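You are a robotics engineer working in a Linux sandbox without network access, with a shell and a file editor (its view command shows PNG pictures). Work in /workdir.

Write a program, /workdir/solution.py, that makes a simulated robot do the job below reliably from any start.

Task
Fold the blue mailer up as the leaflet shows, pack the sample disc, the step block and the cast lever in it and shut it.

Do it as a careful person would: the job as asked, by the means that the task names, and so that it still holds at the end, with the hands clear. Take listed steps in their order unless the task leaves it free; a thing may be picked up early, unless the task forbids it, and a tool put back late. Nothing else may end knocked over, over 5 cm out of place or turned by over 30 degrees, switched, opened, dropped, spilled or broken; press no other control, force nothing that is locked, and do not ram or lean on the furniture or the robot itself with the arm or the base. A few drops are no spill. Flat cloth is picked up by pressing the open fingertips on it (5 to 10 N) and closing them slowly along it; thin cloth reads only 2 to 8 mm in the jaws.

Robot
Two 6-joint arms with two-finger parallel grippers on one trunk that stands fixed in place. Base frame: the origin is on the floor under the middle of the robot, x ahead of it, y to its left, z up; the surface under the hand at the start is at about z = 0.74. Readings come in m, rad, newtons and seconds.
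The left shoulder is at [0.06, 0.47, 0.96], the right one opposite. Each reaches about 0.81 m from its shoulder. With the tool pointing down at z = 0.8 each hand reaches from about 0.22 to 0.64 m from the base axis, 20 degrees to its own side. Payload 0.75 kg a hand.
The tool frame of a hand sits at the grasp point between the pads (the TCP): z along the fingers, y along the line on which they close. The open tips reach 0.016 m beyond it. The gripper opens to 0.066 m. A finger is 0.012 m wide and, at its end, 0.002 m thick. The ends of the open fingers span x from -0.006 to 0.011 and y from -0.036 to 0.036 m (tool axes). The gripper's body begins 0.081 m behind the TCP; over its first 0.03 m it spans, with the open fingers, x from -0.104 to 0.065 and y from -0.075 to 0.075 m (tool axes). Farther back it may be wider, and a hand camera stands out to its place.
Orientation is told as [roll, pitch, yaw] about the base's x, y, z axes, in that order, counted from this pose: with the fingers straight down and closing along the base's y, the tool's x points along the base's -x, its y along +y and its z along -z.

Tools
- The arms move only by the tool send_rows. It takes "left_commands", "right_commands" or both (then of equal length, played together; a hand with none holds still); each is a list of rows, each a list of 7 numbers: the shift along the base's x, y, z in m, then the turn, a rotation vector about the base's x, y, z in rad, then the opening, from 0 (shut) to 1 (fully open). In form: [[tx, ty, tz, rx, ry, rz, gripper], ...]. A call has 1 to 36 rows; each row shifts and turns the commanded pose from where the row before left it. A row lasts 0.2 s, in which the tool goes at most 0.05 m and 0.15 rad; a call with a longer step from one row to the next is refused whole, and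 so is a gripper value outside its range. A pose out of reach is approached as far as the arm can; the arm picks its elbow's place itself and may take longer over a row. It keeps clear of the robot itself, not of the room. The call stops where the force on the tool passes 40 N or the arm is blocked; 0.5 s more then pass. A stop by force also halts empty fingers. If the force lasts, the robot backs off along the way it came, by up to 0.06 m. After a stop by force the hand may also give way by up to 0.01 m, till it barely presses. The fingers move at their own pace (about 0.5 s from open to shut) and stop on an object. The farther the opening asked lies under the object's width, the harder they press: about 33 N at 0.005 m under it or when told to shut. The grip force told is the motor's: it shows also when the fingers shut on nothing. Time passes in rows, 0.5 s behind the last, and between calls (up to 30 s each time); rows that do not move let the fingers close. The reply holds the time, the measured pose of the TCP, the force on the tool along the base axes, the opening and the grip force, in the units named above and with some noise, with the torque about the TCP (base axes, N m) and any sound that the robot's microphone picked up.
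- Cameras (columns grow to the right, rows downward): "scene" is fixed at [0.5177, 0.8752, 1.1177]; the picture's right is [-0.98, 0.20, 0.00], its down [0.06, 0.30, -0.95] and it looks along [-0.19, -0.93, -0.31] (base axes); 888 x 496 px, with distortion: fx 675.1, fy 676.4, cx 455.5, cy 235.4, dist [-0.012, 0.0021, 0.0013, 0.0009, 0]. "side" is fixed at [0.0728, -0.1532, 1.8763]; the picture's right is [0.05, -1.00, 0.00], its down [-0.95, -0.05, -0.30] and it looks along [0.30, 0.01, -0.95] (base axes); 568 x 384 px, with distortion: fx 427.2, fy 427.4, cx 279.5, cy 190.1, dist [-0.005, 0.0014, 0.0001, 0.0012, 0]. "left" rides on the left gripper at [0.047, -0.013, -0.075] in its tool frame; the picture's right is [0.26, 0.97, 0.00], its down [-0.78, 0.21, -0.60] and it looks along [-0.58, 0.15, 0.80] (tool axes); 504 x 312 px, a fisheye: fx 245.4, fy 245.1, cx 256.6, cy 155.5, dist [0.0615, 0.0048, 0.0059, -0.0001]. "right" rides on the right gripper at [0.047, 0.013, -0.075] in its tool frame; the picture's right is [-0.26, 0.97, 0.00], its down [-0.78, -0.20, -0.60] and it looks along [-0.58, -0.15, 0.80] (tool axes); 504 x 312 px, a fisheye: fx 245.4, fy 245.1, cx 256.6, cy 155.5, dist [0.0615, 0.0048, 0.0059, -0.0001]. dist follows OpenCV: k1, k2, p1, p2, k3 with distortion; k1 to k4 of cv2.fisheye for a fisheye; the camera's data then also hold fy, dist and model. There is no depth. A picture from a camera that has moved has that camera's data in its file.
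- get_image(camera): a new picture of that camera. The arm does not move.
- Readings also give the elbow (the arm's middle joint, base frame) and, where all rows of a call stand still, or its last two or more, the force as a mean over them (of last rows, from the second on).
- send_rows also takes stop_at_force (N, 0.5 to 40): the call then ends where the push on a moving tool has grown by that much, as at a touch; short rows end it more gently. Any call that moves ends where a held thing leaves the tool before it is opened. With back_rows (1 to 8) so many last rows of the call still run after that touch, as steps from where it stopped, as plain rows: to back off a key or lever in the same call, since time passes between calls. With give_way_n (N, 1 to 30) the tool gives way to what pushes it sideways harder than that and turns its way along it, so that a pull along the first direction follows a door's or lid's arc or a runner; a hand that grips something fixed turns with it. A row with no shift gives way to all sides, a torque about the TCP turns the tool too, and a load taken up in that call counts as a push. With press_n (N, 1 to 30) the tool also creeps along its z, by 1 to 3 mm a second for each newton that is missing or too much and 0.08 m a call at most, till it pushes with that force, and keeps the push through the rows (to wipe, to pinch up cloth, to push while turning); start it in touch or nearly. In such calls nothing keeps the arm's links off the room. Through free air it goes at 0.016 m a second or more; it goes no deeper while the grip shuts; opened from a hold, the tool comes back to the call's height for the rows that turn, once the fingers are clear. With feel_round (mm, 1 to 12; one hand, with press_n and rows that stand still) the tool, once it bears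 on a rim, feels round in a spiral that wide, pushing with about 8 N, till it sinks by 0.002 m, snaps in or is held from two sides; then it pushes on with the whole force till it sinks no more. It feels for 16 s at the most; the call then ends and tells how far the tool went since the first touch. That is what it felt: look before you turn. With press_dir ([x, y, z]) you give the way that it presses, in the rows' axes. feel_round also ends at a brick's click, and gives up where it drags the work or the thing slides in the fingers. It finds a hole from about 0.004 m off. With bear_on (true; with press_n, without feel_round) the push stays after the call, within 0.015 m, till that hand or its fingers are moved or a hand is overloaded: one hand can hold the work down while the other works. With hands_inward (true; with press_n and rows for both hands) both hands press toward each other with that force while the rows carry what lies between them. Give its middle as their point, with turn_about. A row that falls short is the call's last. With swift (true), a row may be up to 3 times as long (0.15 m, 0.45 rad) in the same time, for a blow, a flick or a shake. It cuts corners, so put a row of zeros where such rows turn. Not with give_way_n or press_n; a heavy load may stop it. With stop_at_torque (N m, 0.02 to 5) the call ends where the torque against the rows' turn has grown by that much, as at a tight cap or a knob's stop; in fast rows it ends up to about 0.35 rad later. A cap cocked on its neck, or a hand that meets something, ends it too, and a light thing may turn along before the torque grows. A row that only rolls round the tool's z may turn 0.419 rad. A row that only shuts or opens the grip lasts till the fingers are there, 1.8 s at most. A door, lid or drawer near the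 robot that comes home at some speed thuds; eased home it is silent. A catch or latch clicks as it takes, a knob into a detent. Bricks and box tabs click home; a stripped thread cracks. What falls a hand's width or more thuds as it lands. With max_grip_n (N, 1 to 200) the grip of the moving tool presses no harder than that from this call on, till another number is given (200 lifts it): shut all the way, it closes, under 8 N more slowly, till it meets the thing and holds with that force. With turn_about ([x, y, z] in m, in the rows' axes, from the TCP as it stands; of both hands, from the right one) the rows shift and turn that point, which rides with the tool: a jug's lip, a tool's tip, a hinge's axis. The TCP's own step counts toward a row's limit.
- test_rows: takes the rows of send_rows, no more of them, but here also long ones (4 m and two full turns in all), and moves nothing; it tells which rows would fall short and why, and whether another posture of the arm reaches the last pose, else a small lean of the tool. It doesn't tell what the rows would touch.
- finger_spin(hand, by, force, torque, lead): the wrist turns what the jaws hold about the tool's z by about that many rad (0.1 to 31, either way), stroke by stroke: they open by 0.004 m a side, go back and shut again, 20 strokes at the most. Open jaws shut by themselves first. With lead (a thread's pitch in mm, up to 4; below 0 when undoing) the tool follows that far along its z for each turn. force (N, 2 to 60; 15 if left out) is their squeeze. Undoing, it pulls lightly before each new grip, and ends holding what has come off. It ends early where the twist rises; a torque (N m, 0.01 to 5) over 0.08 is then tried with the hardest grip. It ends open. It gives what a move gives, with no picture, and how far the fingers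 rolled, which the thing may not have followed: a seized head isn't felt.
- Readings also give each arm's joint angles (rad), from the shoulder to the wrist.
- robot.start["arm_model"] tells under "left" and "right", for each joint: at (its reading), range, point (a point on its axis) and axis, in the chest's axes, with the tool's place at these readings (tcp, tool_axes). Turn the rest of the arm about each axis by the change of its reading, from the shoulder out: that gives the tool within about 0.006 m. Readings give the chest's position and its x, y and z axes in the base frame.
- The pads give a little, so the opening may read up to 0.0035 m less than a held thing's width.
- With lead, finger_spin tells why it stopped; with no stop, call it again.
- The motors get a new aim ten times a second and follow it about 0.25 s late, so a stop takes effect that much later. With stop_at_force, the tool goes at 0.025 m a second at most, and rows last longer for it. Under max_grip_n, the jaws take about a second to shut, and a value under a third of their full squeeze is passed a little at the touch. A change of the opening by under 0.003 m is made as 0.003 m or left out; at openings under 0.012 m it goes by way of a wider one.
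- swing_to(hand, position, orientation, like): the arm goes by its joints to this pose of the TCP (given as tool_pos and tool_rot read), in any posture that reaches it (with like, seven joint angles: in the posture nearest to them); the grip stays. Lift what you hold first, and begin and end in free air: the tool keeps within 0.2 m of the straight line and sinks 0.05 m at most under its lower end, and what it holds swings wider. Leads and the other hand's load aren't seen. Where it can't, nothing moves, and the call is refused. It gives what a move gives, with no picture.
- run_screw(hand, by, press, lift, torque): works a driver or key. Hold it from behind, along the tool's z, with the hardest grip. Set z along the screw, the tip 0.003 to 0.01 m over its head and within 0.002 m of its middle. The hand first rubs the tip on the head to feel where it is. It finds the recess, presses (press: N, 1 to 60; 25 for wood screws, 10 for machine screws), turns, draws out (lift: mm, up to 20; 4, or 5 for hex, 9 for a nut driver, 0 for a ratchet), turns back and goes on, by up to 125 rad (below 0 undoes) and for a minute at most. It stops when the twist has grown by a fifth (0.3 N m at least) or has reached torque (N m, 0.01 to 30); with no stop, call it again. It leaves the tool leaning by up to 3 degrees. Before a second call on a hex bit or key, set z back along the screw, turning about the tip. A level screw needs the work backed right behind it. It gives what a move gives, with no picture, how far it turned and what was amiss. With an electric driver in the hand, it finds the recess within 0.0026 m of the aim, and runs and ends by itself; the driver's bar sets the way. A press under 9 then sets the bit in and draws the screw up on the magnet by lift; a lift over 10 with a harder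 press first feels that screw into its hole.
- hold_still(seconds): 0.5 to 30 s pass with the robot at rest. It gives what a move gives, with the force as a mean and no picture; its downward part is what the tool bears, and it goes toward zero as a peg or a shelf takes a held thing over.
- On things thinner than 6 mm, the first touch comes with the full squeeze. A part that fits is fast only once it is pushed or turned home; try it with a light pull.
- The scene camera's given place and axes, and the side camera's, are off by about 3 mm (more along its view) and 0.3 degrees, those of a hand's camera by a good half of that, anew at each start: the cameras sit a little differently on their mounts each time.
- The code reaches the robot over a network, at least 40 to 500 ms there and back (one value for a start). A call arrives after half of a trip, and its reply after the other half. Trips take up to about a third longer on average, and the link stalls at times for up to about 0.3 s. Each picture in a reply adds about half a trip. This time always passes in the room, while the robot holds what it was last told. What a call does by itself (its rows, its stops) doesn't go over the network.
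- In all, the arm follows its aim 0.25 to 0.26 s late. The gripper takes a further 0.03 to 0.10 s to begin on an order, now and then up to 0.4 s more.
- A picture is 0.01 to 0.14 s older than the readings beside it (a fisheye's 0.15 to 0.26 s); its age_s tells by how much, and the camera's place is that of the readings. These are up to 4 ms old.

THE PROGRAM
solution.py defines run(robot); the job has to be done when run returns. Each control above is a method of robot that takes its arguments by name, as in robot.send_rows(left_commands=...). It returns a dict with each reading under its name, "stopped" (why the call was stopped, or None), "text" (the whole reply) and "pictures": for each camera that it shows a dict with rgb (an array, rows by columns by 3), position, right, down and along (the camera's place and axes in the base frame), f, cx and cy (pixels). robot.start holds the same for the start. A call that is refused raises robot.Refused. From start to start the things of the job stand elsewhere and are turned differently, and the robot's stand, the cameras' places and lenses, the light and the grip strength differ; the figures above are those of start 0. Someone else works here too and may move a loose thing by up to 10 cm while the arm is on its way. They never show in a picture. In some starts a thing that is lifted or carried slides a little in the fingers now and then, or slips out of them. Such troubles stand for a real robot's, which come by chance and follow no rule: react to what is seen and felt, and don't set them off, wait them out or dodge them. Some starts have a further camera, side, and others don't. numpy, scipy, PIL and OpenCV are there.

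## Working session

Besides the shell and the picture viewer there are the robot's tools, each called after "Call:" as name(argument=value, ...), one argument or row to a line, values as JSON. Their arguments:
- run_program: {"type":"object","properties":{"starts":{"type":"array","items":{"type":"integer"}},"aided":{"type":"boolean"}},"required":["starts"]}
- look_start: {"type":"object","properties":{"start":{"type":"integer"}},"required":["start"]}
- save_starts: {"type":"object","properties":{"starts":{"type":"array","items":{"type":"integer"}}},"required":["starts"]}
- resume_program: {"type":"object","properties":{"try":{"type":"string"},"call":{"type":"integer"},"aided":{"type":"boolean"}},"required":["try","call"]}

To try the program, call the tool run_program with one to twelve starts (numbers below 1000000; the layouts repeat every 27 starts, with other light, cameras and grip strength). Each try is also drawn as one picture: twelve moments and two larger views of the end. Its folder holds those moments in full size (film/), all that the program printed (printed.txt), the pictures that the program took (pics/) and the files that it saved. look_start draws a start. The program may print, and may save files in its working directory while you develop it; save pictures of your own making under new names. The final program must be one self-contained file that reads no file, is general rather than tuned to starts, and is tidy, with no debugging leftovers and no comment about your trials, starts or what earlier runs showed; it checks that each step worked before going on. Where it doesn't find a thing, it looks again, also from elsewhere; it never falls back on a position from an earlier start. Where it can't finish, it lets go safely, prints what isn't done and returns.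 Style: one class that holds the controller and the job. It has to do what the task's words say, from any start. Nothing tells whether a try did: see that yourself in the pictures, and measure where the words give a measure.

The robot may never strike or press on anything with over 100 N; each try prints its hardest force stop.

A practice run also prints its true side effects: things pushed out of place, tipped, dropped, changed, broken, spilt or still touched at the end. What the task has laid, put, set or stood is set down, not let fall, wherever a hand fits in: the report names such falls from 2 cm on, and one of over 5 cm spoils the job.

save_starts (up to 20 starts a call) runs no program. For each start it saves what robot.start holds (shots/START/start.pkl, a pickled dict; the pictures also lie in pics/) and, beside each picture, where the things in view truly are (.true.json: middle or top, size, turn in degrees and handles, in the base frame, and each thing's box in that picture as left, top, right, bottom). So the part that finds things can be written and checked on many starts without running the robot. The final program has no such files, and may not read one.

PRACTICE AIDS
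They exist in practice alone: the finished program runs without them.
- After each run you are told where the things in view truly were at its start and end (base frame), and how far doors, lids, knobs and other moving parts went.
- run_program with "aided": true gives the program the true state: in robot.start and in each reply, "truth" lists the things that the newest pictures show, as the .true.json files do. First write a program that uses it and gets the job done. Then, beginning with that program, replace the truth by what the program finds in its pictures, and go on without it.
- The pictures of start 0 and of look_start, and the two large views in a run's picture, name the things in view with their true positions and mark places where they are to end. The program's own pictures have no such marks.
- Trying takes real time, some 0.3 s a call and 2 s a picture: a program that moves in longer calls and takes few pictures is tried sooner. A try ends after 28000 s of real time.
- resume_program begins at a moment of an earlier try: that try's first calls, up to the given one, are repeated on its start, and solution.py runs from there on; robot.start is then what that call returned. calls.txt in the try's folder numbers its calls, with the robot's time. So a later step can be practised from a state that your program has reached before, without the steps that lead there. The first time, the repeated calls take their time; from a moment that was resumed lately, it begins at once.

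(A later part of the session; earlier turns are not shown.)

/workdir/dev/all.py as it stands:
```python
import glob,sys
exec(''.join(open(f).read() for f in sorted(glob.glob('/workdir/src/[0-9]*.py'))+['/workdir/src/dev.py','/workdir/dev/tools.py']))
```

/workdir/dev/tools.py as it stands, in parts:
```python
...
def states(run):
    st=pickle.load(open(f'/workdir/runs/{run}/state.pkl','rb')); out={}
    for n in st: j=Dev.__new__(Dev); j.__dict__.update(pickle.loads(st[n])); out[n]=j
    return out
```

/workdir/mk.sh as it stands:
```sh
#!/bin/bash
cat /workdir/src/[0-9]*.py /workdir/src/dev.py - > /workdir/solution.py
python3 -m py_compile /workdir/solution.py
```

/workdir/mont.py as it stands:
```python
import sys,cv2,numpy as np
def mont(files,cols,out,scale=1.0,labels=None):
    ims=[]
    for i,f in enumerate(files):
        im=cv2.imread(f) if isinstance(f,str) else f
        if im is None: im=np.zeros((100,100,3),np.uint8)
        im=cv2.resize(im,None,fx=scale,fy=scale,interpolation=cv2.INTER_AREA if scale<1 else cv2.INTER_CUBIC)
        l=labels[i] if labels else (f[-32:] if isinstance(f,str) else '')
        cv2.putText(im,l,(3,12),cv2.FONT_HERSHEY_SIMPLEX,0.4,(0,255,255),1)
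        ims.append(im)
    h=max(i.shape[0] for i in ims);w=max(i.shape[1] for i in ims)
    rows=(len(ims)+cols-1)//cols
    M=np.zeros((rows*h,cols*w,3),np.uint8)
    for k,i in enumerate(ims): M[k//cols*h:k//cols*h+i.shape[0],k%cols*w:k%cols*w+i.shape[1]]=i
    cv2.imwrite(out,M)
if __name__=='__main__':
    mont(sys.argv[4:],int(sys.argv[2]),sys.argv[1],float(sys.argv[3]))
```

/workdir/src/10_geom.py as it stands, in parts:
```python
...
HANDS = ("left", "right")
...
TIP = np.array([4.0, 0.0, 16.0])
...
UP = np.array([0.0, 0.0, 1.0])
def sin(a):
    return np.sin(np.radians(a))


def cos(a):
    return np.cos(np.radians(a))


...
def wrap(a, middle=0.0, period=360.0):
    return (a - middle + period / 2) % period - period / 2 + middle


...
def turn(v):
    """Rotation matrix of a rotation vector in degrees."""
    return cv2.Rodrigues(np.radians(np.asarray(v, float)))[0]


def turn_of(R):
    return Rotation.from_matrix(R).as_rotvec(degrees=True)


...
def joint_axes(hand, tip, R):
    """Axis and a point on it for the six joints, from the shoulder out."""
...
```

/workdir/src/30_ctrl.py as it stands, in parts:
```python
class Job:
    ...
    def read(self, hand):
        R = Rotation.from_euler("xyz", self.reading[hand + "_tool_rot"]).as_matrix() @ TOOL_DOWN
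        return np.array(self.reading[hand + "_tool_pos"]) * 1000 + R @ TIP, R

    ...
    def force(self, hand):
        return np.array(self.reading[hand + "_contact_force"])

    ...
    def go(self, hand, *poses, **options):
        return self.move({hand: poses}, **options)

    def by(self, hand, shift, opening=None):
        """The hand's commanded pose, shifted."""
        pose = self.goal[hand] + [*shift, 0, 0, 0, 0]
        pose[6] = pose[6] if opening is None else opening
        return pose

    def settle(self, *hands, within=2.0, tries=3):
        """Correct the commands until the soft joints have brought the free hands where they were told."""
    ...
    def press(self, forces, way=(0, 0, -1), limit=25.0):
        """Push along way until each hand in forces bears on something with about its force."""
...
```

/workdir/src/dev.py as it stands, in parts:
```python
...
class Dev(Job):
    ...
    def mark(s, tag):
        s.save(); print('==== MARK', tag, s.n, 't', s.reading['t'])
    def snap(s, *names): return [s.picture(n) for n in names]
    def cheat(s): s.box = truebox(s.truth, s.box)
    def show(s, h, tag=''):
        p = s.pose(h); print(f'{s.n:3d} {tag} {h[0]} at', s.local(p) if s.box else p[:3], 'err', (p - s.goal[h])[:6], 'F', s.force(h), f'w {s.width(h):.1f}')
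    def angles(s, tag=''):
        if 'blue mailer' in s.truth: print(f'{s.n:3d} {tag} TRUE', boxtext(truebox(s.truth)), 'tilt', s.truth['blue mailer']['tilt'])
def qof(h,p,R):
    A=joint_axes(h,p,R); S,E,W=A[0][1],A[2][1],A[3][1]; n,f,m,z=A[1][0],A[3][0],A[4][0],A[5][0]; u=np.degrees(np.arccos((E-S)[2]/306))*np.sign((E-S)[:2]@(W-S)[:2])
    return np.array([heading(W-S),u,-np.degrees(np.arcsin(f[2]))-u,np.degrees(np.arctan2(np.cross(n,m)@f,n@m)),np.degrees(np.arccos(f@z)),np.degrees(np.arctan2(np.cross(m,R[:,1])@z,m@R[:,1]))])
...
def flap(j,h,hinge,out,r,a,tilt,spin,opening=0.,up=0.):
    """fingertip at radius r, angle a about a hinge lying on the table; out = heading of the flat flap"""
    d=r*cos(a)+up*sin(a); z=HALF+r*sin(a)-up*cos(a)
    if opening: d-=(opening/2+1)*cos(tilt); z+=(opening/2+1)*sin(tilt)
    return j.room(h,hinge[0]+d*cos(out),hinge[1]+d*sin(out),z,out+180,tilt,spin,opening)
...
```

Call:
resume_program(
  try="018_start20",
  call=125,
  aided=true,
)

```text
start 20: the program ran to its end; ended at 198 s after 21 calls; force stops 0; side effects: labbox is still touched; picture: runs/020_start20/film.png
truly, at the start (base frame, m): blue mailer middle [0.325, 0.051, 0.741], turned -93.0 degrees; sample disc middle [0.596, 0.25, 0.748], turned -76.0 degrees; blue mailer inside top [0.329, 0.051, 0.743], turned -93.0 degrees; step block middle [0.46, 0.274, 0.748], turned 102.0 degrees; cast lever middle [0.391, -0.224, 0.748], turned -147.0 degrees; blue mailer left inner wall middle [0.335, 0.259, 0.741], turned to 0.0 degrees (shut 90.0, open 0.0); blue mailer left wall top middle [0.333, 0.221, 0.741], turned to 0.0 degrees (shut 90.0, open 0.0); blue mailer left back ear middle [0.425, 0.168, 0.741], turned to 0.0 degrees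 (shut 90.0, open 0.0); blue mailer left outer wall middle [0.331, 0.184, 0.741], turned to 0.0 degrees (shut 90.0, open 0.0); blue mailer left lid wing middle [0.521, 0.154, 0.741], turned to 0.0 degrees (shut 90.0, open 0.0); blue mailer right outer wall middle [0.318, -0.082, 0.741], turned to 0.0 degrees (shut 90.0, open 0.0); blue mailer right front ear middle [0.224, -0.067, 0.741], turned to -0.0 degrees (shut 90.0, open 0.0); blue mailer right wall top middle [0.316, -0.12, 0.741], turned to 0.0 degrees (shut 90.0, open 0.0); blue mailer right inner wall middle [0.314, -0.157, 0.741], turned to 0.0 degrees (shut 90.0, open 0.0); blue mailer left front ear middle [0.236, 0.178, 0.741], turned to -0.0 degrees (shut 90.0, open 0.0); blue mailer right back ear middle [0.413, -0.076, 0.741], turned to 0.0 degrees (shut 90.0, open 0.0)
truly, at the end (base frame, m): blue mailer middle [0.39, 0.05, 0.741], turned -6.0 degrees; sample disc middle [0.563, 0.426, 0.748], turned -76.0 degrees; blue mailer inside top [0.39, 0.054, 0.743], turned -6.0 degrees; step block middle [0.626, 0.34, 0.748], turned 100.0 degrees; cast lever middle [0.367, -0.402, 0.748], turned -148.0 degrees; blue mailer back wall middle [0.4, 0.145, 0.742], turned to 0.0 degrees (shut 90.0, open 0.0); blue mailer front wall middle [0.379, -0.045, 0.741], turned to -0.0 degrees (shut 90.0, open 0.0); blue mailer right back ear middle [0.522, 0.13, 0.742], turned to 0.0 degrees (shut 90.0, open 0.0); blue mailer right outer wall middle [0.522, 0.035, 0.742], turned to 0.1 degrees (shut 90.0, open 0.0); blue mailer left front ear middle [0.257, -0.031, 0.742], turned to 0.1 degrees (shut 90.0, open 0.0); blue mailer left back ear middle [0.278, 0.157, 0.742], turned to 0.3 degrees (shut 90.0, open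 0.0); blue mailer left outer wall middle [0.257, 0.065, 0.742], turned to 0.2 degrees (shut 90.0, open 0.0); blue mailer lid middle [0.411, 0.239, 0.742], turned to -0.0 degrees (shut 90.0, open 0.0); blue mailer right wall top middle [0.559, 0.031, 0.742], turned to -0.2 degrees (shut 90.0, open 0.0); blue mailer right front ear middle [0.501, -0.058, 0.742], turned to 0.1 degrees (shut 90.0, open 0.0); blue mailer left wall top middle [0.22, 0.069, 0.742], turned to -0.1 degrees (shut 90.0, open 0.0)
truly, parts that move: blue mailer left inner wall turns from 90 (shut) to 0 (open) degrees: 0 at the start, 0 to 0 on the way, 0 at the end; blue mailer left wall top turns from 90 (shut) to 0 (open) degrees: 0 at the start, -0.1 to 0 on the way, -0.1 at the end; blue mailer left back ear turns from 90 (shut) to 0 (open) degrees: 0 at the start, 0 to 0.3 on the way, 0.3 at the end; blue mailer left outer wall turns from 90 (shut) to 0 (open) degrees: 0 at the start, 0 to 0.2 on the way, 0.2 at the end; blue mailer left lid wing turns from 90 (shut) to 0 (open) degrees: 0 at the start, 0 to 0 on the way, 0 at the end; blue mailer right outer wall turns from 90 (shut) to 0 (open) degrees: 0 at the start, 0 to 0.1 on the way, 0.1 at the end; blue mailer right front ear turns from 90 (shut) to 0 (open) degrees: -0 at the start, -0 to 0.1 on the way, 0.1 at the end; blue mailer right wall top turns from 90 (shut) to 0 (open) degrees: 0 at the start, -0.3 to 0 on the way, -0.2 at the end
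resumed; hands differ by [ 0.  -0.1  0.2] [-0.  -0.2 -0. ]
127 butt r at [-109.2   24.    29.7] err [ 5.3 -8.5  1.9  1.1 -0.1 -1.7] F [ -8.3 -14.9  15.3] w 65.2
127  TRUE (381,40,85.0)  tilt 0
128 close r at [-108.5   23.3   27.6] err [ 6.  -7.9 -0.1  0.8 -0.6 -1.6] F [ -5.1 -13.2   9.4] w 60.2
128  TRUE (382,41,85.0)  tilt 0
129 close r at [-109.3   22.7   25.2] err [ 6.6 -8.7 -2.5  1.  -1.  -1.6] F [ -3.3 -10.    5. ] w 54.8
129  TRUE (383,42,85.0)  tilt 0
130 close r at [-110.    22.7   22.9] err [ 6.5 -9.4 -4.8  1.  -1.2 -1.2] F [-3.  -8.5  3. ] w 48.4
130  TRUE (384,43,85.0)  tilt 0
131 close r at [-110.4   22.3   22.4] err [ 6.9 -9.8 -5.3  1.1 -1.3 -1.3] F [-2.2 -8.9  1.8] w 43.2
131  TRUE (385,44,84.0) front=2 tilt 0
132 close r at [-110.9   21.9   21.9] err [  7.2 -10.3  -5.9   1.1  -1.4  -1.3] F [-2.7 -8.9  2.1] w 37.2
132  TRUE (385,45,84.0) front=3 tilt 0
133 close r at [-110.6   20.8   22.1] err [  8.3 -10.1  -5.6   1.5  -1.2  -1.5] F [-0.7 -7.1  0. ] w 31.0
133  TRUE (387,47,84.0) front=5 tilt 0
134 close r at [-111.4   20.8   21.9] err [  8.3 -10.9  -5.9   1.3  -1.4  -1.3] F [-1.2 -9.2  0.9] w 24.8
134  TRUE (387,47,84.0) front=7 tilt 0
135 close r at [-111.7   20.7   21.7] err [  8.4 -11.2  -6.1   1.3  -1.4  -1.3] F [-1.9 -8.5  0.3] w 19.2
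135  TRUE (388,48,84.0) front=9 tilt 0
136 close r at [-111.7   20.4   20.9] err [  8.7 -11.3  -6.9   1.3  -1.4  -1.3] F [-1.8 -7.8  1.1] w 13.2
136  TRUE (389,49,84.0) front=10 tilt 0
137 close r at [-111.9   20.2   20.8] err [  8.9 -11.5  -7.    1.3  -1.4  -1.3] F [-1.5 -7.8 -0.3] w 7.6
137  TRUE (389,50,84.0) front=12 tilt 0
140 lift r at [-104.9   28.9   26.6] err [ 1.  -1.4 -3.7  0.4 -0.5 -0.4] F [ 1.1  2.2 -2.1] w 6.4
140  TRUE (389,50,84.0)  tilt 0
141 lift r at [-102.    29.7   32.4] err [ 0.2 -1.4 -2.4  0.1 -0.4 -0.1] F [-0.8  0.4 -2.9] w 6.4
141  TRUE (389,50,84.0)  tilt 0
142 lift r at [-97.5  29.9  37.1] err [ 0.1 -0.2 -1.8  0.  -0.3  0.1] F [ 1.1  0.4 -2.3] w 6.4
142  TRUE (390,50,84.0)  tilt 0
143 lift r at [-92.2  29.9  40.6] err [ 0.1 -0.1 -3.3  0.2 -0.4 -0.1] F [ 0.3 -1.  -2.6] w 6.4
143  TRUE (390,50,84.0)  tilt 0
144  r at [-162.2   30.7   29.6] err [-0.8 -0.3  3.1  0.5 -0.3 -0.5] F [-0.1  0.3  1.8] w 6.4
146 rest TRUE (390,50,84.0)  tilt 0
==== MARK picked 146 t 198.0
```

```bash
cd /workdir; ./mk.sh <<'EOF'
def run(robot):
    j=Dev(robot,('018_start20',119)); j.snap('side'); j.cheat()
    h='right'; H=(-61.5,40); j.press({'left':25}); j.show('left')
    for tilt in (30,15):
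        at=lambda r,a,up=0,o=66:flap(j,h,H,180,r,a,tilt,-90,o,up)
        p=at(69.2+9,0,-7); j.go(h,p+[0,0,60,0,0,0,0],p); j.settle(h); j.go(h,j.by(h,[0,0,-7]),speed=50); j.press({h:10}); j.show(h,'table'); j.cheat()
        z=j.goal[h][2]
        for d in (6,12,18):
            p=at(69.2-d,0); p[2]=z; j.go(h,p,speed=40); j.show(h,'butt'); j.angles()
        j.snap(h,'scene')
        j.go(h,*[at(69.2-18,a) for a in (2,5,10,15,20,26,32,40,48)],speed=60); j.show(h,'lift'); j.angles()
        j.snap(h,'scene')
        j.go(h,at(100,45),at(105,12)); j.show(h); j.settle(h); j.snap(h); j.angles('rest'); j.cheat(); j.mark('picked')
        if j.box['front']>8: break
    else: return
    at=lambda r,a:flap(j,h,H,180,r,a,50,-90,0,3)
    j.go(h,at(95,5),at(52,10)); j.show(h); j.angles()
    for top in (90,135,155,165,172,180):
        j.go(h,*[at(52,a) for a in np.arange(20 if top==90 else 80,top,12)],at(52,top),speed=100); j.show(h); j.angles('max')
        j.go(h,*[at(52,a) for a in np.arange(top,75,-15)],at(54,60 if top>100 else 30),speed=100); j.snap('side'); j.angles('rest')
    j.mark('front')
EOF
```

```text
(no output)
```

Call:
resume_program(
  try="018_start20",
  call=119,
  aided=true,
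)

```text
start 20: the program ran to its end; ended at 210 s after 41 calls; force stops 1, the hardest at 40 N; side effects: labbox is still touched; picture: runs/021_start20/film.png
truly, at the start (base frame, m): blue mailer middle [0.325, 0.051, 0.741], turned -93.0 degrees; sample disc middle [0.596, 0.25, 0.748], turned -76.0 degrees; blue mailer inside top [0.329, 0.051, 0.743], turned -93.0 degrees; step block middle [0.46, 0.274, 0.748], turned 102.0 degrees; cast lever middle [0.391, -0.224, 0.748], turned -147.0 degrees; blue mailer left inner wall middle [0.335, 0.259, 0.741], turned to 0.0 degrees (shut 90.0, open 0.0); blue mailer left wall top middle [0.333, 0.221, 0.741], turned to 0.0 degrees (shut 90.0, open 0.0); blue mailer left back ear middle [0.425, 0.168, 0.741], turned to 0.0 degrees (shut 90.0, open 0.0); blue mailer left outer wall middle [0.331, 0.184, 0.741], turned to 0.0 degrees (shut 90.0, open 0.0); blue mailer left lid wing middle [0.521, 0.154, 0.741], turned to 0.0 degrees (shut 90.0, open 0.0); blue mailer right outer wall middle [0.318, -0.082, 0.741], turned to 0.0 degrees (shut 90.0, open 0.0); blue mailer right front ear middle [0.224, -0.067, 0.741], turned to -0.0 degrees (shut 90.0, open 0.0); blue mailer right wall top middle [0.316, -0.12, 0.741], turned to 0.0 degrees (shut 90.0, open 0.0); blue mailer right inner wall middle [0.314, -0.157, 0.741], turned to 0.0 degrees (shut 90.0, open 0.0); blue mailer left front ear middle [0.236, 0.178, 0.741], turned to -0.0 degrees (shut 90.0, open 0.0); blue mailer right back ear middle [0.413, -0.076, 0.741], turned to 0.0 degrees (shut 90.0, open 0.0)
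truly, at the end (base frame, m): blue mailer middle [0.396, 0.062, 0.741], turned -8.0 degrees; sample disc middle [0.563, 0.426, 0.748], turned -76.0 degrees; blue mailer inside top [0.397, 0.066, 0.743], turned -8.0 degrees; step block middle [0.626, 0.34, 0.748], turned 100.0 degrees; cast lever middle [0.367, -0.402, 0.748], turned -148.0 degrees; blue mailer front wall middle [0.383, -0.032, 0.742], turned to 0.1 degrees (shut 90.0, open 0.0); blue mailer back wall middle [0.41, 0.158, 0.741], turned to 0.0 degrees (shut 90.0, open 0.0); blue mailer left front ear middle [0.262, -0.014, 0.742], turned to 0.1 degrees (shut 90.0, open 0.0); blue mailer right outer wall middle [0.528, 0.044, 0.742], turned to 0.0 degrees (shut 90.0, open 0.0); blue mailer left outer wall middle [0.265, 0.081, 0.741], turned to 0.0 degrees (shut 90.0, open 0.0); blue mailer right back ear middle [0.531, 0.139, 0.742], turned to 0.1 degrees (shut 90.0, open 0.0); blue mailer left back ear middle [0.288, 0.173, 0.742], turned to 0.2 degrees (shut 90.0, open 0.0); blue mailer right front ear middle [0.505, -0.048, 0.742], turned to 0.1 degrees (shut 90.0, open 0.0); blue mailer right wall top middle [0.566, 0.039, 0.742], turned to -0.2 degrees (shut 90.0, open 0.0); blue mailer lid middle [0.423, 0.251, 0.741], turned to -0.0 degrees (shut 90.0, open 0.0); blue mailer left wall top middle [0.227, 0.086, 0.741], turned to 0.0 degrees (shut 90.0, open 0.0)
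truly, parts that move: blue mailer left inner wall turns from 90 (shut) to 0 (open) degrees: 0 at the start, 0 to 0 on the way, 0 at the end; blue mailer left wall top turns from 90 (shut) to 0 (open) degrees: 0 at the start, 0 to 0 on the way, 0 at the end; blue mailer left back ear turns from 90 (shut) to 0 (open) degrees: 0 at the start, -0.1 to 0.2 on the way, 0.2 at the end; blue mailer left outer wall turns from 90 (shut) to 0 (open) degrees: 0 at the start, 0 to 0.3 on the way, 0 at the end; blue mailer left lid wing turns from 90 (shut) to 0 (open) degrees: 0 at the start, 0 to 0.1 on the way, 0.1 at the end; blue mailer right outer wall turns from 90 (shut) to 0 (open) degrees: 0 at the start, 0 to 0.2 on the way, 0 at the end; blue mailer right front ear turns from 90 (shut) to 0 (open) degrees: -0 at the start, -0 to 0.2 on the way, 0.1 at the end; blue mailer right wall top turns from 90 (shut) to 0 (open) degrees: 0 at the start, -0.3 to 0 on the way, -0.2 at the end
resumed; hands differ by [0.1 0.  0.1] [ 0.3 -0.1 -0.1]
125  l at [30.7 -5.2  2. ] err [ 6.9 -7.7 22.5  1.2 -2.4  0.1] F [-6.2  8.2 23.8] w 0.0
133 table r at [-107.6   37.8   19. ] err [ 2.4  2.5  8.2  0.5  0.7 -0.7] F [-4.  -9.6 11.3] w 66.0
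134 butt r at [-99.1  35.8  18.8] err [ 3.8 -4.2  7.9  0.1  0.1 -1.2] F [ -8.8 -15.4  18.7] w 66.0
134  TRUE (385,36,85.0)  tilt 0
   # 135 ['stopped in row 1 (left hand): the force on the tool passed its limit at 40 N (the readings are from after the stop); the commanded pose is now the measured one']
135 butt r at [-95.4  31.1  18.7] err [0. 0. 0. 0. 0. 0.] F [-0.7 -2.2  3.9] w 66.0
135  TRUE (388,39,85.0)  tilt 0
136 butt r at [-86.8  28.4  19.1] err [11.3 -4.6  8.2  1.1  0.6 -1.5] F [-1.6 -8.4 16.3] w 65.2
136  TRUE (392,47,83.0)  tilt 0
139 lift r at [-69.2  41.8  50.7] err [-2.  -2.7 -5.8 -0.8 -0.6  0.2] F [ 0.3  0.3 -2.5] w 65.8
139  TRUE (392,49,83.0)  tilt 0
142  r at [-135.6   40.5   40.8] err [-0.6 -0.8  0.6 -0.2  0.   0.2] F [-0.4  0.2  2.1] w 65.8
143 rest TRUE (392,49,83.0)  tilt 0
==== MARK picked 143 t 193.0
149 table r at [-105.3   39.3   10.4] err [ 0.9  1.4  5.5  0.3  0.4 -0.1] F [-2.9 -3.7 11.6] w 66.0
150 butt r at [-103.    36.9    9.6] err [  1.8 -11.4   4.7  -0.5  -1.   -2.2] F [-11.9 -22.   24. ] w 66.0
150  TRUE (392,49,83.0)  tilt 0
151 butt r at [-97.1  34.5   9.6] err [  4.1 -11.9   4.7  -0.5  -1.   -2.4] F [-11.  -20.5  23.1] w 66.0
151  TRUE (392,49,83.0)  tilt 0
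152 butt r at [-84.4  32.3  10.6] err [ 7.1 -5.4  5.7  0.6  0.1 -0.8] F [ -4.  -10.3  15.7] w 66.0
152  TRUE (396,61,82.0)  tilt 0
155 lift r at [-65.   40.1  41.7] err [-0.3 -2.1 -6.5 -0.2 -0.5  0.1] F [-1.1 -1.  -1.4] w 65.8
155  TRUE (396,62,82.0)  tilt 0
158  r at [-129.6   37.2   32.1] err [3.  1.4 0.1 0.2 0.2 0.1] F [ 0.  -0.1  1.7] w 65.8
160 rest TRUE (396,62,82.0)  tilt 0
==== MARK picked 160 t 209.1
```

```bash
cd /workdir; ls runs/021_start20/*.png; python3 - <<'EOF'
import cv2
from mont import mont
r='runs/021_start20/'
a=cv2.imread(r+'p137_right.png'); b=cv2.imread(r+'p153_right.png'); c=cv2.imread(r+'p138_scene.png'); d=cv2.imread(r+'p154_scene.png')
mont([a,b,c[40:352,150:654],d[40:352,150:654]],2,'v/a.png',1.5)
EOF
```

```text
runs/021_start20/film.png
runs/021_start20/p120_side.png
runs/021_start20/p137_right.png
runs/021_start20/p138_scene.png
runs/021_start20/p140_right.png
runs/021_start20/p141_scene.png
runs/021_start20/p143_right.png
runs/021_start20/p153_right.png
runs/021_start20/p154_scene.png
runs/021_start20/p156_right.png
runs/021_start20/p157_scene.png
runs/021_start20/p160_right.png
```

View /workdir/v/a.png

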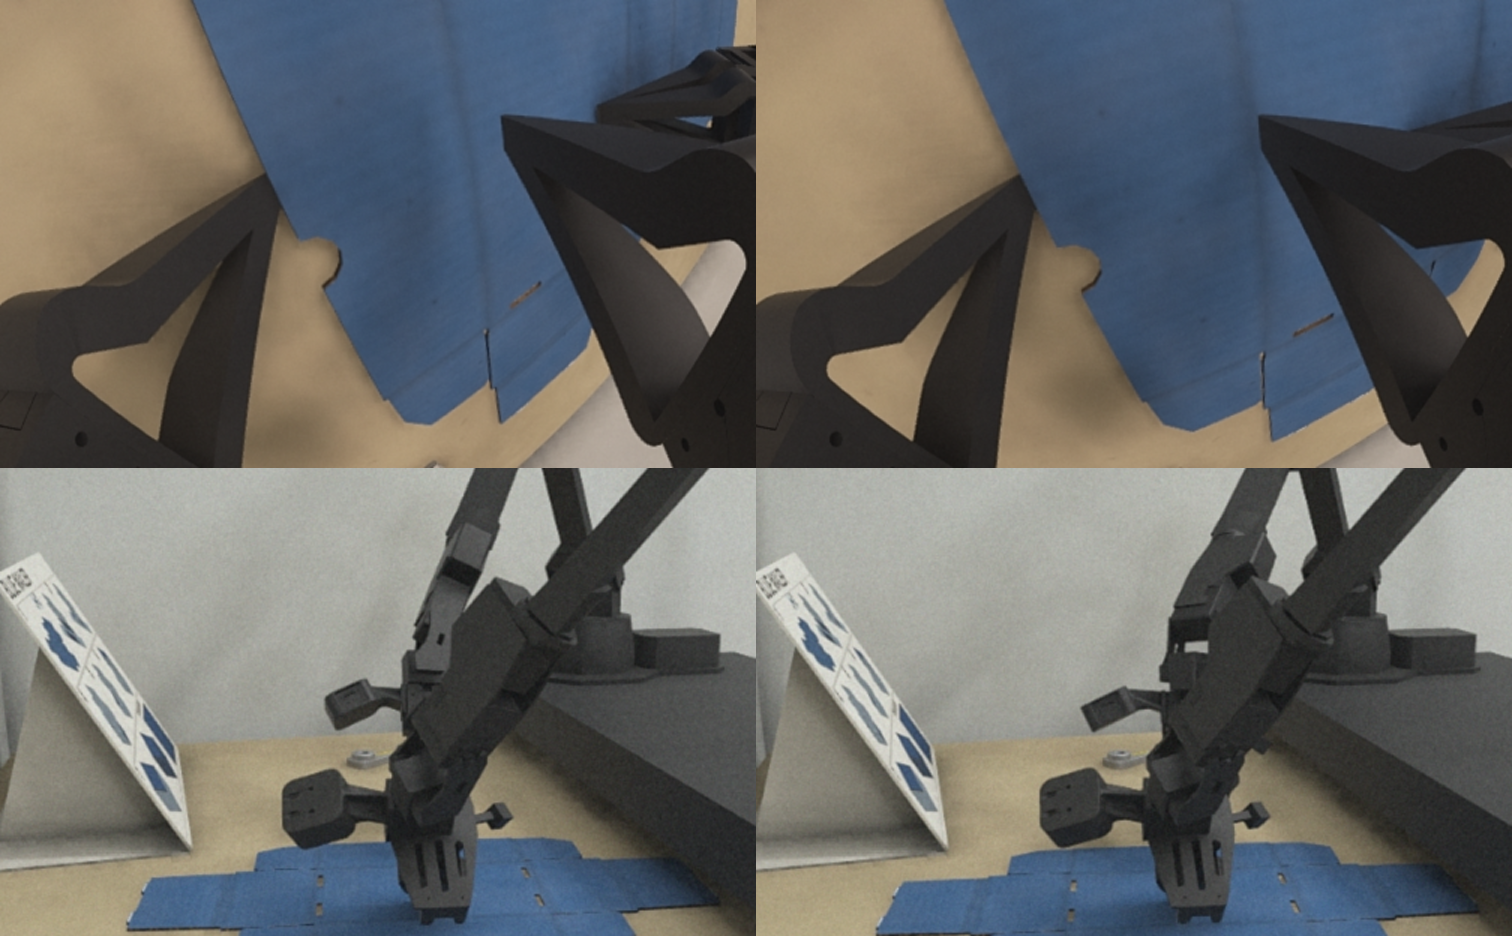

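```bash
cd /workdir; ./mk.sh <<'EOF'
def run(robot):
    j=Dev(robot,('018_start20',125)); j.snap('side'); j.cheat()
    h='right'; H=(-61.5,30)
    at=lambda r,a,o=66:flap(j,h,H,180,r,a,55,-90,o,0)
    z=j.goal[h][2]; p=at(69.2-8,0); p[2]=z; j.go(h,p,speed=40); j.show(h,'butt'); j.angles()
    P=[j.by(h,[0,0,0],o) for o in (56,46,36,26,16,6)]
    # lower finger now ~25 up and 17 forward; go on along the arc with the same overlap
    for a in (28,34,40,46,52,58):
        p=at(69.2,a,6); p[:3]-=turn(UP*j.box['yaw'])@np.array([-cos(a),0,sin(a)])*20; P.append(p)
    j.go(h,*P,speed=100); j.show(h,'lift'); j.show('left'); j.angles()
    at=lambda r,a,up=0:flap(j,h,H,180,r,a,55,-90,6,up)
    j.go(h,at(100,55),at(105,12)); j.show(h); j.settle(h); j.snap(h); j.angles('rest'); j.cheat(); j.mark('picked')
    if j.box['front']<10: return
    at=lambda r,a:flap(j,h,H,180,r,a,50,-90,0,3)
    j.go(h,at(95,5),at(52,10)); j.show(h); j.angles()
    for top in (90,135,155,165,172,180):
        j.go(h,*[at(52,a) for a in np.arange(20 if top==90 else 80,top,12)],at(52,top),speed=100); j.show(h); j.angles('max')
        j.go(h,*[at(52,a) for a in np.arange(top,75,-15)],at(54,60 if top>100 else 30),speed=100); j.snap('side'); j.angles('rest')
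    j.mark('front')
EOF
```

```text
(no output)
```

Call:
resume_program(
  try="018_start20",
  call=125,
  aided=true,
)

```text
start 20: the program ran to its end; ended at 185 s after 6 calls; force stops 0; side effects: labbox is still touched; picture: runs/022_start20/film.png
truly, at the start (base frame, m): blue mailer middle [0.325, 0.051, 0.741], turned -93.0 degrees; sample disc middle [0.596, 0.25, 0.748], turned -76.0 degrees; blue mailer inside top [0.329, 0.051, 0.743], turned -93.0 degrees; step block middle [0.46, 0.274, 0.748], turned 102.0 degrees; cast lever middle [0.391, -0.224, 0.748], turned -147.0 degrees; blue mailer left inner wall middle [0.335, 0.259, 0.741], turned to 0.0 degrees (shut 90.0, open 0.0); blue mailer left wall top middle [0.333, 0.221, 0.741], turned to 0.0 degrees (shut 90.0, open 0.0); blue mailer left back ear middle [0.425, 0.168, 0.741], turned to 0.0 degrees (shut 90.0, open 0.0); blue mailer left outer wall middle [0.331, 0.184, 0.741], turned to 0.0 degrees (shut 90.0, open 0.0); blue mailer left lid wing middle [0.521, 0.154, 0.741], turned to 0.0 degrees (shut 90.0, open 0.0); blue mailer right outer wall middle [0.318, -0.082, 0.741], turned to 0.0 degrees (shut 90.0, open 0.0); blue mailer right front ear middle [0.224, -0.067, 0.741], turned to -0.0 degrees (shut 90.0, open 0.0); blue mailer right wall top middle [0.316, -0.12, 0.741], turned to 0.0 degrees (shut 90.0, open 0.0); blue mailer right inner wall middle [0.314, -0.157, 0.741], turned to 0.0 degrees (shut 90.0, open 0.0); blue mailer left front ear middle [0.236, 0.178, 0.741], turned to -0.0 degrees (shut 90.0, open 0.0); blue mailer right back ear middle [0.413, -0.076, 0.741], turned to 0.0 degrees (shut 90.0, open 0.0)
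truly, at the end (base frame, m): blue mailer middle [0.392, 0.057, 0.741], turned -7.0 degrees; sample disc middle [0.563, 0.426, 0.748], turned -76.0 degrees; blue mailer inside top [0.393, 0.061, 0.743], turned -7.0 degrees; step block middle [0.626, 0.34, 0.748], turned 100.0 degrees; cast lever middle [0.367, -0.402, 0.748], turned -148.0 degrees; blue mailer back wall middle [0.404, 0.152, 0.742], turned to 0.0 degrees (shut 90.0, open 0.0); blue mailer front wall middle [0.381, -0.038, 0.744], turned to 4.9 degrees (shut 90.0, open 0.0); blue mailer right outer wall middle [0.524, 0.04, 0.742], turned to 0.6 degrees (shut 90.0, open 0.0); blue mailer right back ear middle [0.526, 0.136, 0.742], turned to 0.1 degrees (shut 90.0, open 0.0); blue mailer left front ear middle [0.259, -0.022, 0.744], turned to 0.1 degrees (shut 90.0, open 0.0); blue mailer left back ear middle [0.282, 0.166, 0.742], turned to 0.2 degrees (shut 90.0, open 0.0); blue mailer left outer wall middle [0.26, 0.073, 0.742], turned to 0.0 degrees (shut 90.0, open 0.0); blue mailer lid middle [0.416, 0.246, 0.742], turned to -0.1 degrees (shut 90.0, open 0.0); blue mailer right wall top middle [0.562, 0.036, 0.742], turned to 0.1 degrees (shut 90.0, open 0.0); blue mailer right front ear middle [0.502, -0.052, 0.744], turned to 0.0 degrees (shut 90.0, open 0.0); blue mailer left wall top middle [0.223, 0.078, 0.742], turned to -0.0 degrees (shut 90.0, open 0.0)
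truly, parts that move: blue mailer left inner wall turns from 90 (shut) to 0 (open) degrees: 0 at the start, 0 to 0 on the way, 0 at the end; blue mailer left wall top turns from 90 (shut) to 0 (open) degrees: 0 at the start, 0 to 0 on the way, -0 at the end; blue mailer left back ear turns from 90 (shut) to 0 (open) degrees: 0 at the start, 0 to 0.2 on the way, 0.2 at the end; blue mailer left outer wall turns from 90 (shut) to 0 (open) degrees: 0 at the start, 0 to 0 on the way, 0 at the end; blue mailer left lid wing turns from 90 (shut) to 0 (open) degrees: 0 at the start, 0 to 0 on the way, 0 at the end; blue mailer right outer wall turns from 90 (shut) to 0 (open) degrees: 0 at the start, 0 to 0.8 on the way, 0.6 at the end; blue mailer right front ear turns from 90 (shut) to 0 (open) degrees: -0 at the start, -0 to -0 on the way, 0 at the end; blue mailer right wall top turns from 90 (shut) to 0 (open) degrees: 0 at the start, -0.3 to 0.1 on the way, 0.1 at the end
resumed; hands differ by [ 0.  -0.1  0.2] [-0.  -0.2 -0. ]
127 butt r at [-109.6   24.5   29.8] err [ 4.9 -6.8  2.   1.   0.1 -1.6] F [ -6.3 -13.7  13.5] w 65.2
127  TRUE (380,39,85.0)  tilt 0
128 lift r at [-101.5   19.    33.2] err [  9.5 -17.1 -13.2   1.   -1.9  -1.7] F [ -2.7 -12.   -1.8] w 7.0
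128  l at [ 44.9 -12.9   2.5] err [15.7  4.8 10.8  2.  -1.6  1.7] F [-2.9  8.2 14.2] w 0.0
128  TRUE (392,56,83.0) front=23 tilt 0
129  r at [-160.7   29.    29.9] err [ 1.1  1.2  3.4  0.4  0.1 -0.1] F [ 0.7 -0.2  1.3] w 5.8
131 rest TRUE (392,57,83.0) front=5 tilt 0
==== MARK picked 131 t 184.5
```

```bash
cd /workdir; cat > /tmp/k.py <<'EOF'
exec(open('/workdir/dev/all.py').read())
np.set_printoptions(precision=2)
D={h:[] for h in HANDS}
for run,lo in (('018_start20',111),('020_start20',126),('021_start20',120),('022_start20',126),('016_start20',0)):
    S=states(run)
    for n,j in S.items():
        if n<lo or (run.startswith('016') and n>75): continue
        for h in HANDS:
            if run.startswith('018') and h=='left' and n<115: continue
            p,R=j.read(h); dq=wrap(qof(h,*j.sent[h])-qof(h,p,R))
            F=j.force(h); M=np.array(j.reading[h+'_ft_torque']); tcp=p-R@TIP
            tau=np.array([a@(np.cross((tcp-q)/1000,F)+M) for a,q in joint_axes(h,p,R)])
            if np.abs(dq).max()>1e-3: D[h].append(np.r_[dq,-tau])
for h in HANDS:
    A=np.array(D[h]); A=np.unique(A.round(3),axis=0)
    for i in range(6):
        x,y=A[:,i],A[:,6+i]; k,b=np.polyfit(x,y,1); r=y-k*x-b
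        print(h,i,len(x),'K Nm/deg %.3f  b %.2f  res %.2f  range'%(k,b,r.std()),x.min().round(1),x.max().round(1),'  K Nm/rad %.0f'%(k*57.3))
EOF
python3 /tmp/k.py
```

```text
left 0 131 K Nm/deg 0.698  b -0.01  res 0.40  range -1.6 0.8   K Nm/rad 40
left 1 131 K Nm/deg 1.468  b 1.04  res 2.56  range -1.6 2.9   K Nm/rad 84
left 2 131 K Nm/deg -0.016  b 0.68  res 0.85  range -1.2 4.3   K Nm/rad -1
left 3 131 K Nm/deg 0.108  b 0.08  res 0.19  range -2.3 1.8   K Nm/rad 6
left 4 131 K Nm/deg -0.240  b -0.65  res 0.80  range -3.0 0.9   K Nm/rad -14
left 5 131 K Nm/deg -0.005  b 0.01  res 0.03  range -1.8 1.9   K Nm/rad -0
right 0 134 K Nm/deg 0.524  b 0.17  res 0.46  range -1.4 2.2   K Nm/rad 30
right 1 134 K Nm/deg 1.313  b 0.21  res 1.10  range -1.6 1.9   K Nm/rad 75
right 2 134 K Nm/deg 1.316  b -0.17  res 0.89  range -1.6 1.3   K Nm/rad 75
right 3 134 K Nm/deg 0.072  b 0.10  res 0.21  range -1.7 3.7   K Nm/rad 4
right 4 134 K Nm/deg 0.085  b 0.07  res 0.76  range -2.3 0.9   K Nm/rad 5
right 5 134 K Nm/deg 0.024  b -0.01  res 0.05  range -4.1 1.8   K Nm/rad 1
```

```bash
cd /workdir; cat > /tmp/k.py <<'EOF'
exec(open('/workdir/dev/all.py').read())
np.set_printoptions(precision=2)
def row(j,h):
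    p,R=j.read(h); p1,R1=j.sent[h]; A=joint_axes(h,p,R)
    J=np.array([[*np.radians(np.cross(a,p-q)),*a] for a,q in A]).T
    dq=np.linalg.solve(J,np.r_[p1-p,turn_of(R1@R.T)])
    F=j.force(h); M=np.array(j.reading[h+'_ft_torque']); tcp=p-R@TIP
    tau=np.array([a@(np.cross((tcp-q)/1000,F)+M) for a,q in A])
    return dq,-tau,F,M
for run,h,ns in (('020_start20','right',range(121,147)),('021_start20','left',list(range(112,127))+[133,134]),('022_start20','right',[127,128,129]),('022_start20','left',[127,128,129])):
    S=states(run)
    for n in ns:
        if n in S: dq,t,F,M=row(S[n],h); print(run[:3],h[0],n,'dq',dq,'tau',t,'F',F)
EOF
python3 /tmp/k.py | cut -c1-170
```

```text
020 r 121 dq [-0.44 -1.38  0.46 -0.18  0.52 -0.11] tau [-0.04 -0.72  0.04 -0.    0.25  0.01] F [ 0.8  1.2 -2.1]
020 r 122 dq [-0.4  -0.61  0.2  -0.59  0.57  0.24] tau [-0.14 -1.1   0.15 -0.02  0.39  0.02] F [ 1.3  2.3 -3.3]
020 r 123 dq [-0.06  0.92 -0.53 -0.31  0.24  0.12] tau [-0.2   0.52 -0.08  0.07 -0.19  0.02] F [-1.  -0.6  1.6]
020 r 124 dq [-0.01  0.91 -0.5  -0.32  0.2  -0.02] tau [ 0.23  1.85 -0.3   0.11 -0.44 -0.03] F [-2.  -3.6  6. ]
020 r 125 dq [-0.01  0.91 -0.5  -0.32  0.2  -0.02] tau [ 0.23  1.85 -0.3   0.11 -0.44 -0.03] F [-2.  -3.6  6. ]
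020 r 126 dq [-0.    0.94 -0.52 -0.25  0.26 -0.08] tau [-0.6   1.35 -0.65  0.29 -0.52 -0.01] F [-3.4 -2.5  5. ]
020 r 127 dq [ 1.35  1.26 -1.31 -0.42 -0.49 -0.01] tau [ 0.99  3.67 -3.08  0.7  -0.78 -0.16] F [ -8.3 -14.9  15.3]
020 r 128 dq [ 1.28  1.01 -0.76  0.46  0.1  -0.88] tau [ 1.65  1.73 -2.95  0.64 -0.06 -0.06] F [ -5.1 -13.2   9.4]
020 r 129 dq [ 1.26  0.79 -0.74  0.18  0.43 -0.44] tau [ 1.46  0.45 -2.52  0.51  0.25 -0.02] F [ -3.3 -10.    5. ]
020 r 130 dq [ 1.29  0.49 -0.7   0.07  0.46  0.17] tau [ 1.18 -0.26 -2.52  0.55  0.48  0.04] F [-3.  -8.5  3. ]
020 r 131 dq [ 1.32  0.46 -0.68  0.04  0.58  0.16] tau [ 1.57 -0.71 -2.63  0.5   0.61  0.  ] F [-2.2 -8.9  1.8]
020 r 132 dq [ 1.38  0.42 -0.65  0.19  0.65  0.09] tau [ 1.42 -0.61 -2.67  0.51  0.52  0.  ] F [-2.7 -8.9  2.1]
020 r 133 dq [ 1.36  0.37 -0.71 -0.67  0.58  0.82] tau [ 1.76 -1.02 -2.05  0.25  0.78 -0.02] F [-0.7 -7.1  0. ]
020 r 134 dq [ 1.47  0.43 -0.69 -0.07  0.72  0.47] tau [ 2.15 -0.95 -2.54  0.37  0.91  0.02] F [-1.2 -9.2  0.9]
020 r 135 dq [ 1.52  0.4  -0.71 -0.07  0.68  0.52] tau [ 1.65 -1.33 -2.79  0.53  0.96  0.06] F [-1.9 -8.5  0.3]
020 r 136 dq [ 1.56  0.25 -0.63 -0.11  0.63  0.63] tau [ 1.53 -0.85 -2.39  0.43  0.8   0.04] F [-1.8 -7.8  1.1]
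020 r 137 dq [ 1.6   0.23 -0.62 -0.07  0.61  0.63] tau [ 1.61 -1.44 -2.61  0.5   1.    0.07] F [-1.5 -7.8 -0.3]
020 r 138 dq [ 1.6   0.23 -0.62 -0.07  0.61  0.63] tau [ 1.61 -1.44 -2.61  0.5   1.    0.07] F [-1.5 -7.8 -0.3]
020 r 139 dq [ 1.6   0.23 -0.62 -0.07  0.61  0.63] tau [ 1.61 -1.44 -2.61  0.5   1.    0.07] F [-1.5 -7.8 -0.3]
020 r 140 dq [-0.11 -1.    0.31 -0.81  0.37  0.68] tau [-0.12 -0.61  0.33 -0.08  0.3   0.01] F [ 1.1  2.2 -2.1]
020 r 141 dq [ 0.17 -0.82 -0.39 -0.3  -0.01  0.39] tau [-0.48 -1.39 -0.8   0.22  0.16 -0.01] F [-0.8  0.4 -2.9]
020 r 142 dq [ 0.06 -0.8  -0.21 -0.06  0.07  0.13] tau [ 0.27 -0.87 -0.13  0.    0.28  0.01] F [ 1.1  0.4 -2.3]
020 r 143 dq [-0.01 -1.02 -0.22 -0.61  0.07  0.59] tau [ 0.35 -1.31 -0.83  0.14  0.4  -0.01] F [ 0.3 -1.  -2.6]
020 r 144 dq [-0.42  1.48 -0.23 -0.39  0.86 -0.32] tau [-0.1   0.72  0.35 -0.07 -0.25 -0.02] F [-0.1  0.3  1.8]
020 r 145 dq [-0.17  0.44 -0.46 -0.73 -0.22  0.57] tau [-0.37  0.69  0.07  0.   -0.31 -0.03] F [-1.1  0.3  2.1]
020 r 146 dq [-0.17  0.44 -0.46 -0.73 -0.22  0.57] tau [-0.37  0.69  0.07  0.   -0.31 -0.03] F [-1.1  0.3  2.1]
021 l 112 dq [ 0.67 -1.24 -0.79  1.29  0.89 -1.22] tau [-0.05 -0.55 -0.24 -0.06  0.11  0.01] F [ 0.1 -0.1 -1.2]
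021 l 113 dq [ 0.37 -1.14 -0.06 -0.42  0.19  0.3 ] tau [-0.01 -1.6  -1.04 -0.26  0.1  -0.01] F [-0.5  0.5 -3. ]
021 l 114 dq [ 0.09 -0.79  0.53  0.03 -0.04 -0.  ] tau [-0.25 -0.4   0.75  0.11  0.53 -0.01] F [ 2.5 -2.2 -2.1]
021 l 115 dq [ 0.09  1.   -0.4   0.46 -0.05 -0.3 ] tau [ 0.03  0.39 -0.13 -0.02 -0.23 -0.01] F [-0.7  0.9  1.3]
021 l 116 dq [ 0.08  1.12 -0.51  0.75 -0.07 -0.58] tau [ 0.11  0.34 -0.3  -0.08 -0.32 -0.03] F [-1.1  1.2  1.4]
021 l 117 dq [-0.03  1.43 -0.55  1.15 -0.35 -0.93] tau [ 0.42  3.28  0.64  0.21 -0.86 -0.01] F [-2.9  2.3  8.1]
021 l 118 dq [-0.01  1.61 -0.53  1.01 -0.42 -0.65] tau [ 0.36  3.55  0.42  0.19 -1.04  0.02] F [-3.6  3.3  9.2]
021 l 119 dq [-0.03  1.7  -0.51  1.33 -0.45 -0.91] tau [-0.03  7.38  0.69  0.32 -2.05 -0.01] F [-7.2  8.9 19.1]
021 l 120 dq [-0.04  1.71 -0.49  1.3  -0.46 -0.87] tau [-0.36  7.7   0.82  0.28 -1.97 -0.03] F [-6.8  9.5 19.8]
021 l 121 dq [ 0.04  1.97 -0.47  1.01 -0.42 -0.47] tau [ 0.83  5.66  0.64  0.32 -1.7   0.03] F [-6.3  5.  14.6]
021 l 122 dq [-0.03  2.26 -0.2   1.02 -0.71 -0.37] tau [ 0.27  7.79  1.5   0.48 -1.88  0.05] F [-6.1  6.6 19.2]
021 l 123 dq [-0.08  2.54 -0.17  0.88 -0.93 -0.13] tau [-0.43  8.7   1.81  0.49 -1.73  0.05] F [-5.7  8.1 21.2]
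021 l 124 dq [-0.05  2.66 -0.14  1.19 -0.91 -0.29] tau [-0.12  9.24  1.98  0.57 -1.99  0.05] F [-6.3  8.  22.4]
021 l 125 dq [-0.04  2.83 -0.16  1.25 -0.92 -0.33] tau [-0.19  9.93  2.33  0.6  -2.02  0.02] F [-6.2  8.2 23.8]
021 l 126 dq [-0.03  2.74  0.    1.19 -0.87 -0.14] tau [ 0.27  9.76  1.77  0.58 -2.36  0.07] F [-7.9  8.7 24.1]
021 l 133 dq [-0.02  2.67  0.12  1.26 -0.86 -0.2 ] tau [ 0.31  9.41  2.54  0.73 -1.95  0.06] F [-5.8  6.1 22. ]
021 l 134 dq [-0.15  2.66  0.17  1.21 -0.87 -0.32] tau [-0.57  9.76  2.77  0.68 -1.7   0.02] F [-4.6  7.4 22.6]
022 r 127 dq [ 1.15  1.15 -1.11 -0.56 -0.5   0.05] tau [ 1.4   3.29 -2.58  0.51 -0.6  -0.18] F [ -6.3 -13.7  13.5]
022 r 128 dq [ 2.27 -1.65 -0.84  0.56  0.34  0.54] tau [ 2.34 -2.69 -4.35  0.8   1.32  0.02] F [ -2.7 -12.   -1.8]
022 r 129 dq [-0.29  1.16  0.3  -0.06  0.54 -0.31] tau [ 0.24  0.57  0.39 -0.07 -0.06  0.03] F [ 0.7 -0.2  1.3]
022 l 127 dq [-0.05  1.54 -0.24  1.44 -0.42 -0.99] tau [ 0.27  4.21  0.69  0.26 -1.07  0.02] F [-3.8  3.7 10.5]
022 l 128 dq [-1.59  1.58 -0.24  1.51 -0.29 -1.08] tau [-1.67  5.61  0.84  0.09 -0.78  0.  ] F [-2.9  8.2 14.2]
022 l 129 dq [-1.53  1.59 -0.22  1.35 -0.14 -0.95] tau [-1.79  4.    0.96  0.09 -0.25 -0.  ] F [-0.5  5.9  9.6]
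```

```bash
cd /workdir; cat > /tmp/k2.py <<'EOF'
exec(open('/workdir/dev/all.py').read())
np.set_printoptions(precision=3)
st=pickle.load(open('shots/20/start.pkl','rb')); print(json.dumps(st['arm_model']['right'])[:1500]); print([k for k in st])
S=states('021_start20')
def exact(j,h):
    m=j.reading['arm_model'][h]; q=j.reading[h+'_joint angles']; R=np.eye(3); t=np.zeros(3); out=[]
    for jt,a in zip(m['joints'],q):
        ax=R@np.array(jt['axis']); p=R@np.array(jt['point'])*1000+t; out.append((ax,p+[0,0,960]))
        Q=turn(ax*np.degrees(a-jt['at'])); R=Q@R; t=p+Q@(t-p)
    return out,R@np.array(m['tcp'])*1000+t+[0,0,960]
for n in (119,134):
  for h in HANDS:
    j=S[n]; A,tcp=exact(j,h); p,R=j.read(h); print(h,tcp,p-R@TIP)
    B=joint_axes(h,p,R)
    for (a,q),(b,r) in zip([A[i] for i in (0,1,3,4,5,6)],B): print('   ',a,q,'|',b,r)
EOF
python3 /tmp/k2.py | cut -c1-1600
```

```text
{"at": [1.06919, 0.36652, 0.0, 1.09432, 0.00087, 1.69506, 1.06343], "range": [[-3.05433, 3.05433], [-1.81514, 1.22173], [0.0, 0.0], [0.03491, 3.10669], [-3.05433, 3.05433], [-1.8326, 2.19911], [-3.05433, 3.05433]], "point": [[0.06, -0.47, -0.048], [0.06, -0.47, 0.0], [0.06, -0.47, 0.0], [0.1384, -0.327, 0.2587], [0.234, -0.1527, 0.2807], [0.2818, -0.0655, 0.2917], [0.281, -0.0668, 0.1869]], "axis": [[0.0, 0.0, 1.0], [-0.8768, 0.4808, 0.0], [0.0, 0.0, 0.0], [-0.8768, 0.4808, 0.0], [0.4779, 0.8715, 0.1098], [-0.8769, 0.4807, 0.0009], [-0.0077, -0.0121, -0.9999]], "slides": [false, false, false, false, false, false, false], "tcp": [0.2803, -0.0679, 0.092], "tool_axes": [[-1.0, -0.0051, 0.007], [-0.0052, 0.9999, -0.0121], [-0.0069, -0.0121, -0.9999]]}
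['stopped', 'text', 't', 'left_tool_pos', 'left_tool_rot', 'left_contact_force', 'left_ft_torque', 'left_width', 'left_grip_force', 'left_joint angles', 'left_elbow', 'right_tool_pos', 'right_tool_rot', 'right_contact_force', 'right_ft_torque', 'right_width', 'right_grip_force', 'right_joint angles', 'right_elbow', 'chest position', 'chest axes', 'pictures', 'arm_model']Traceback (most recent call last):
  File "/tmp/k2.py", line 13, in <module>
    j=S[n]; A,tcp=exact(j,h); p,R=j.read(h); print(h,tcp,p-R@TIP)
                  ~~~~~^^^^^
  File "/tmp/k2.py", line 7, in exact
    for jt,a in zip(m['joints'],q):
                    ~^^^^^^^^^^
KeyError: 'joints'
```

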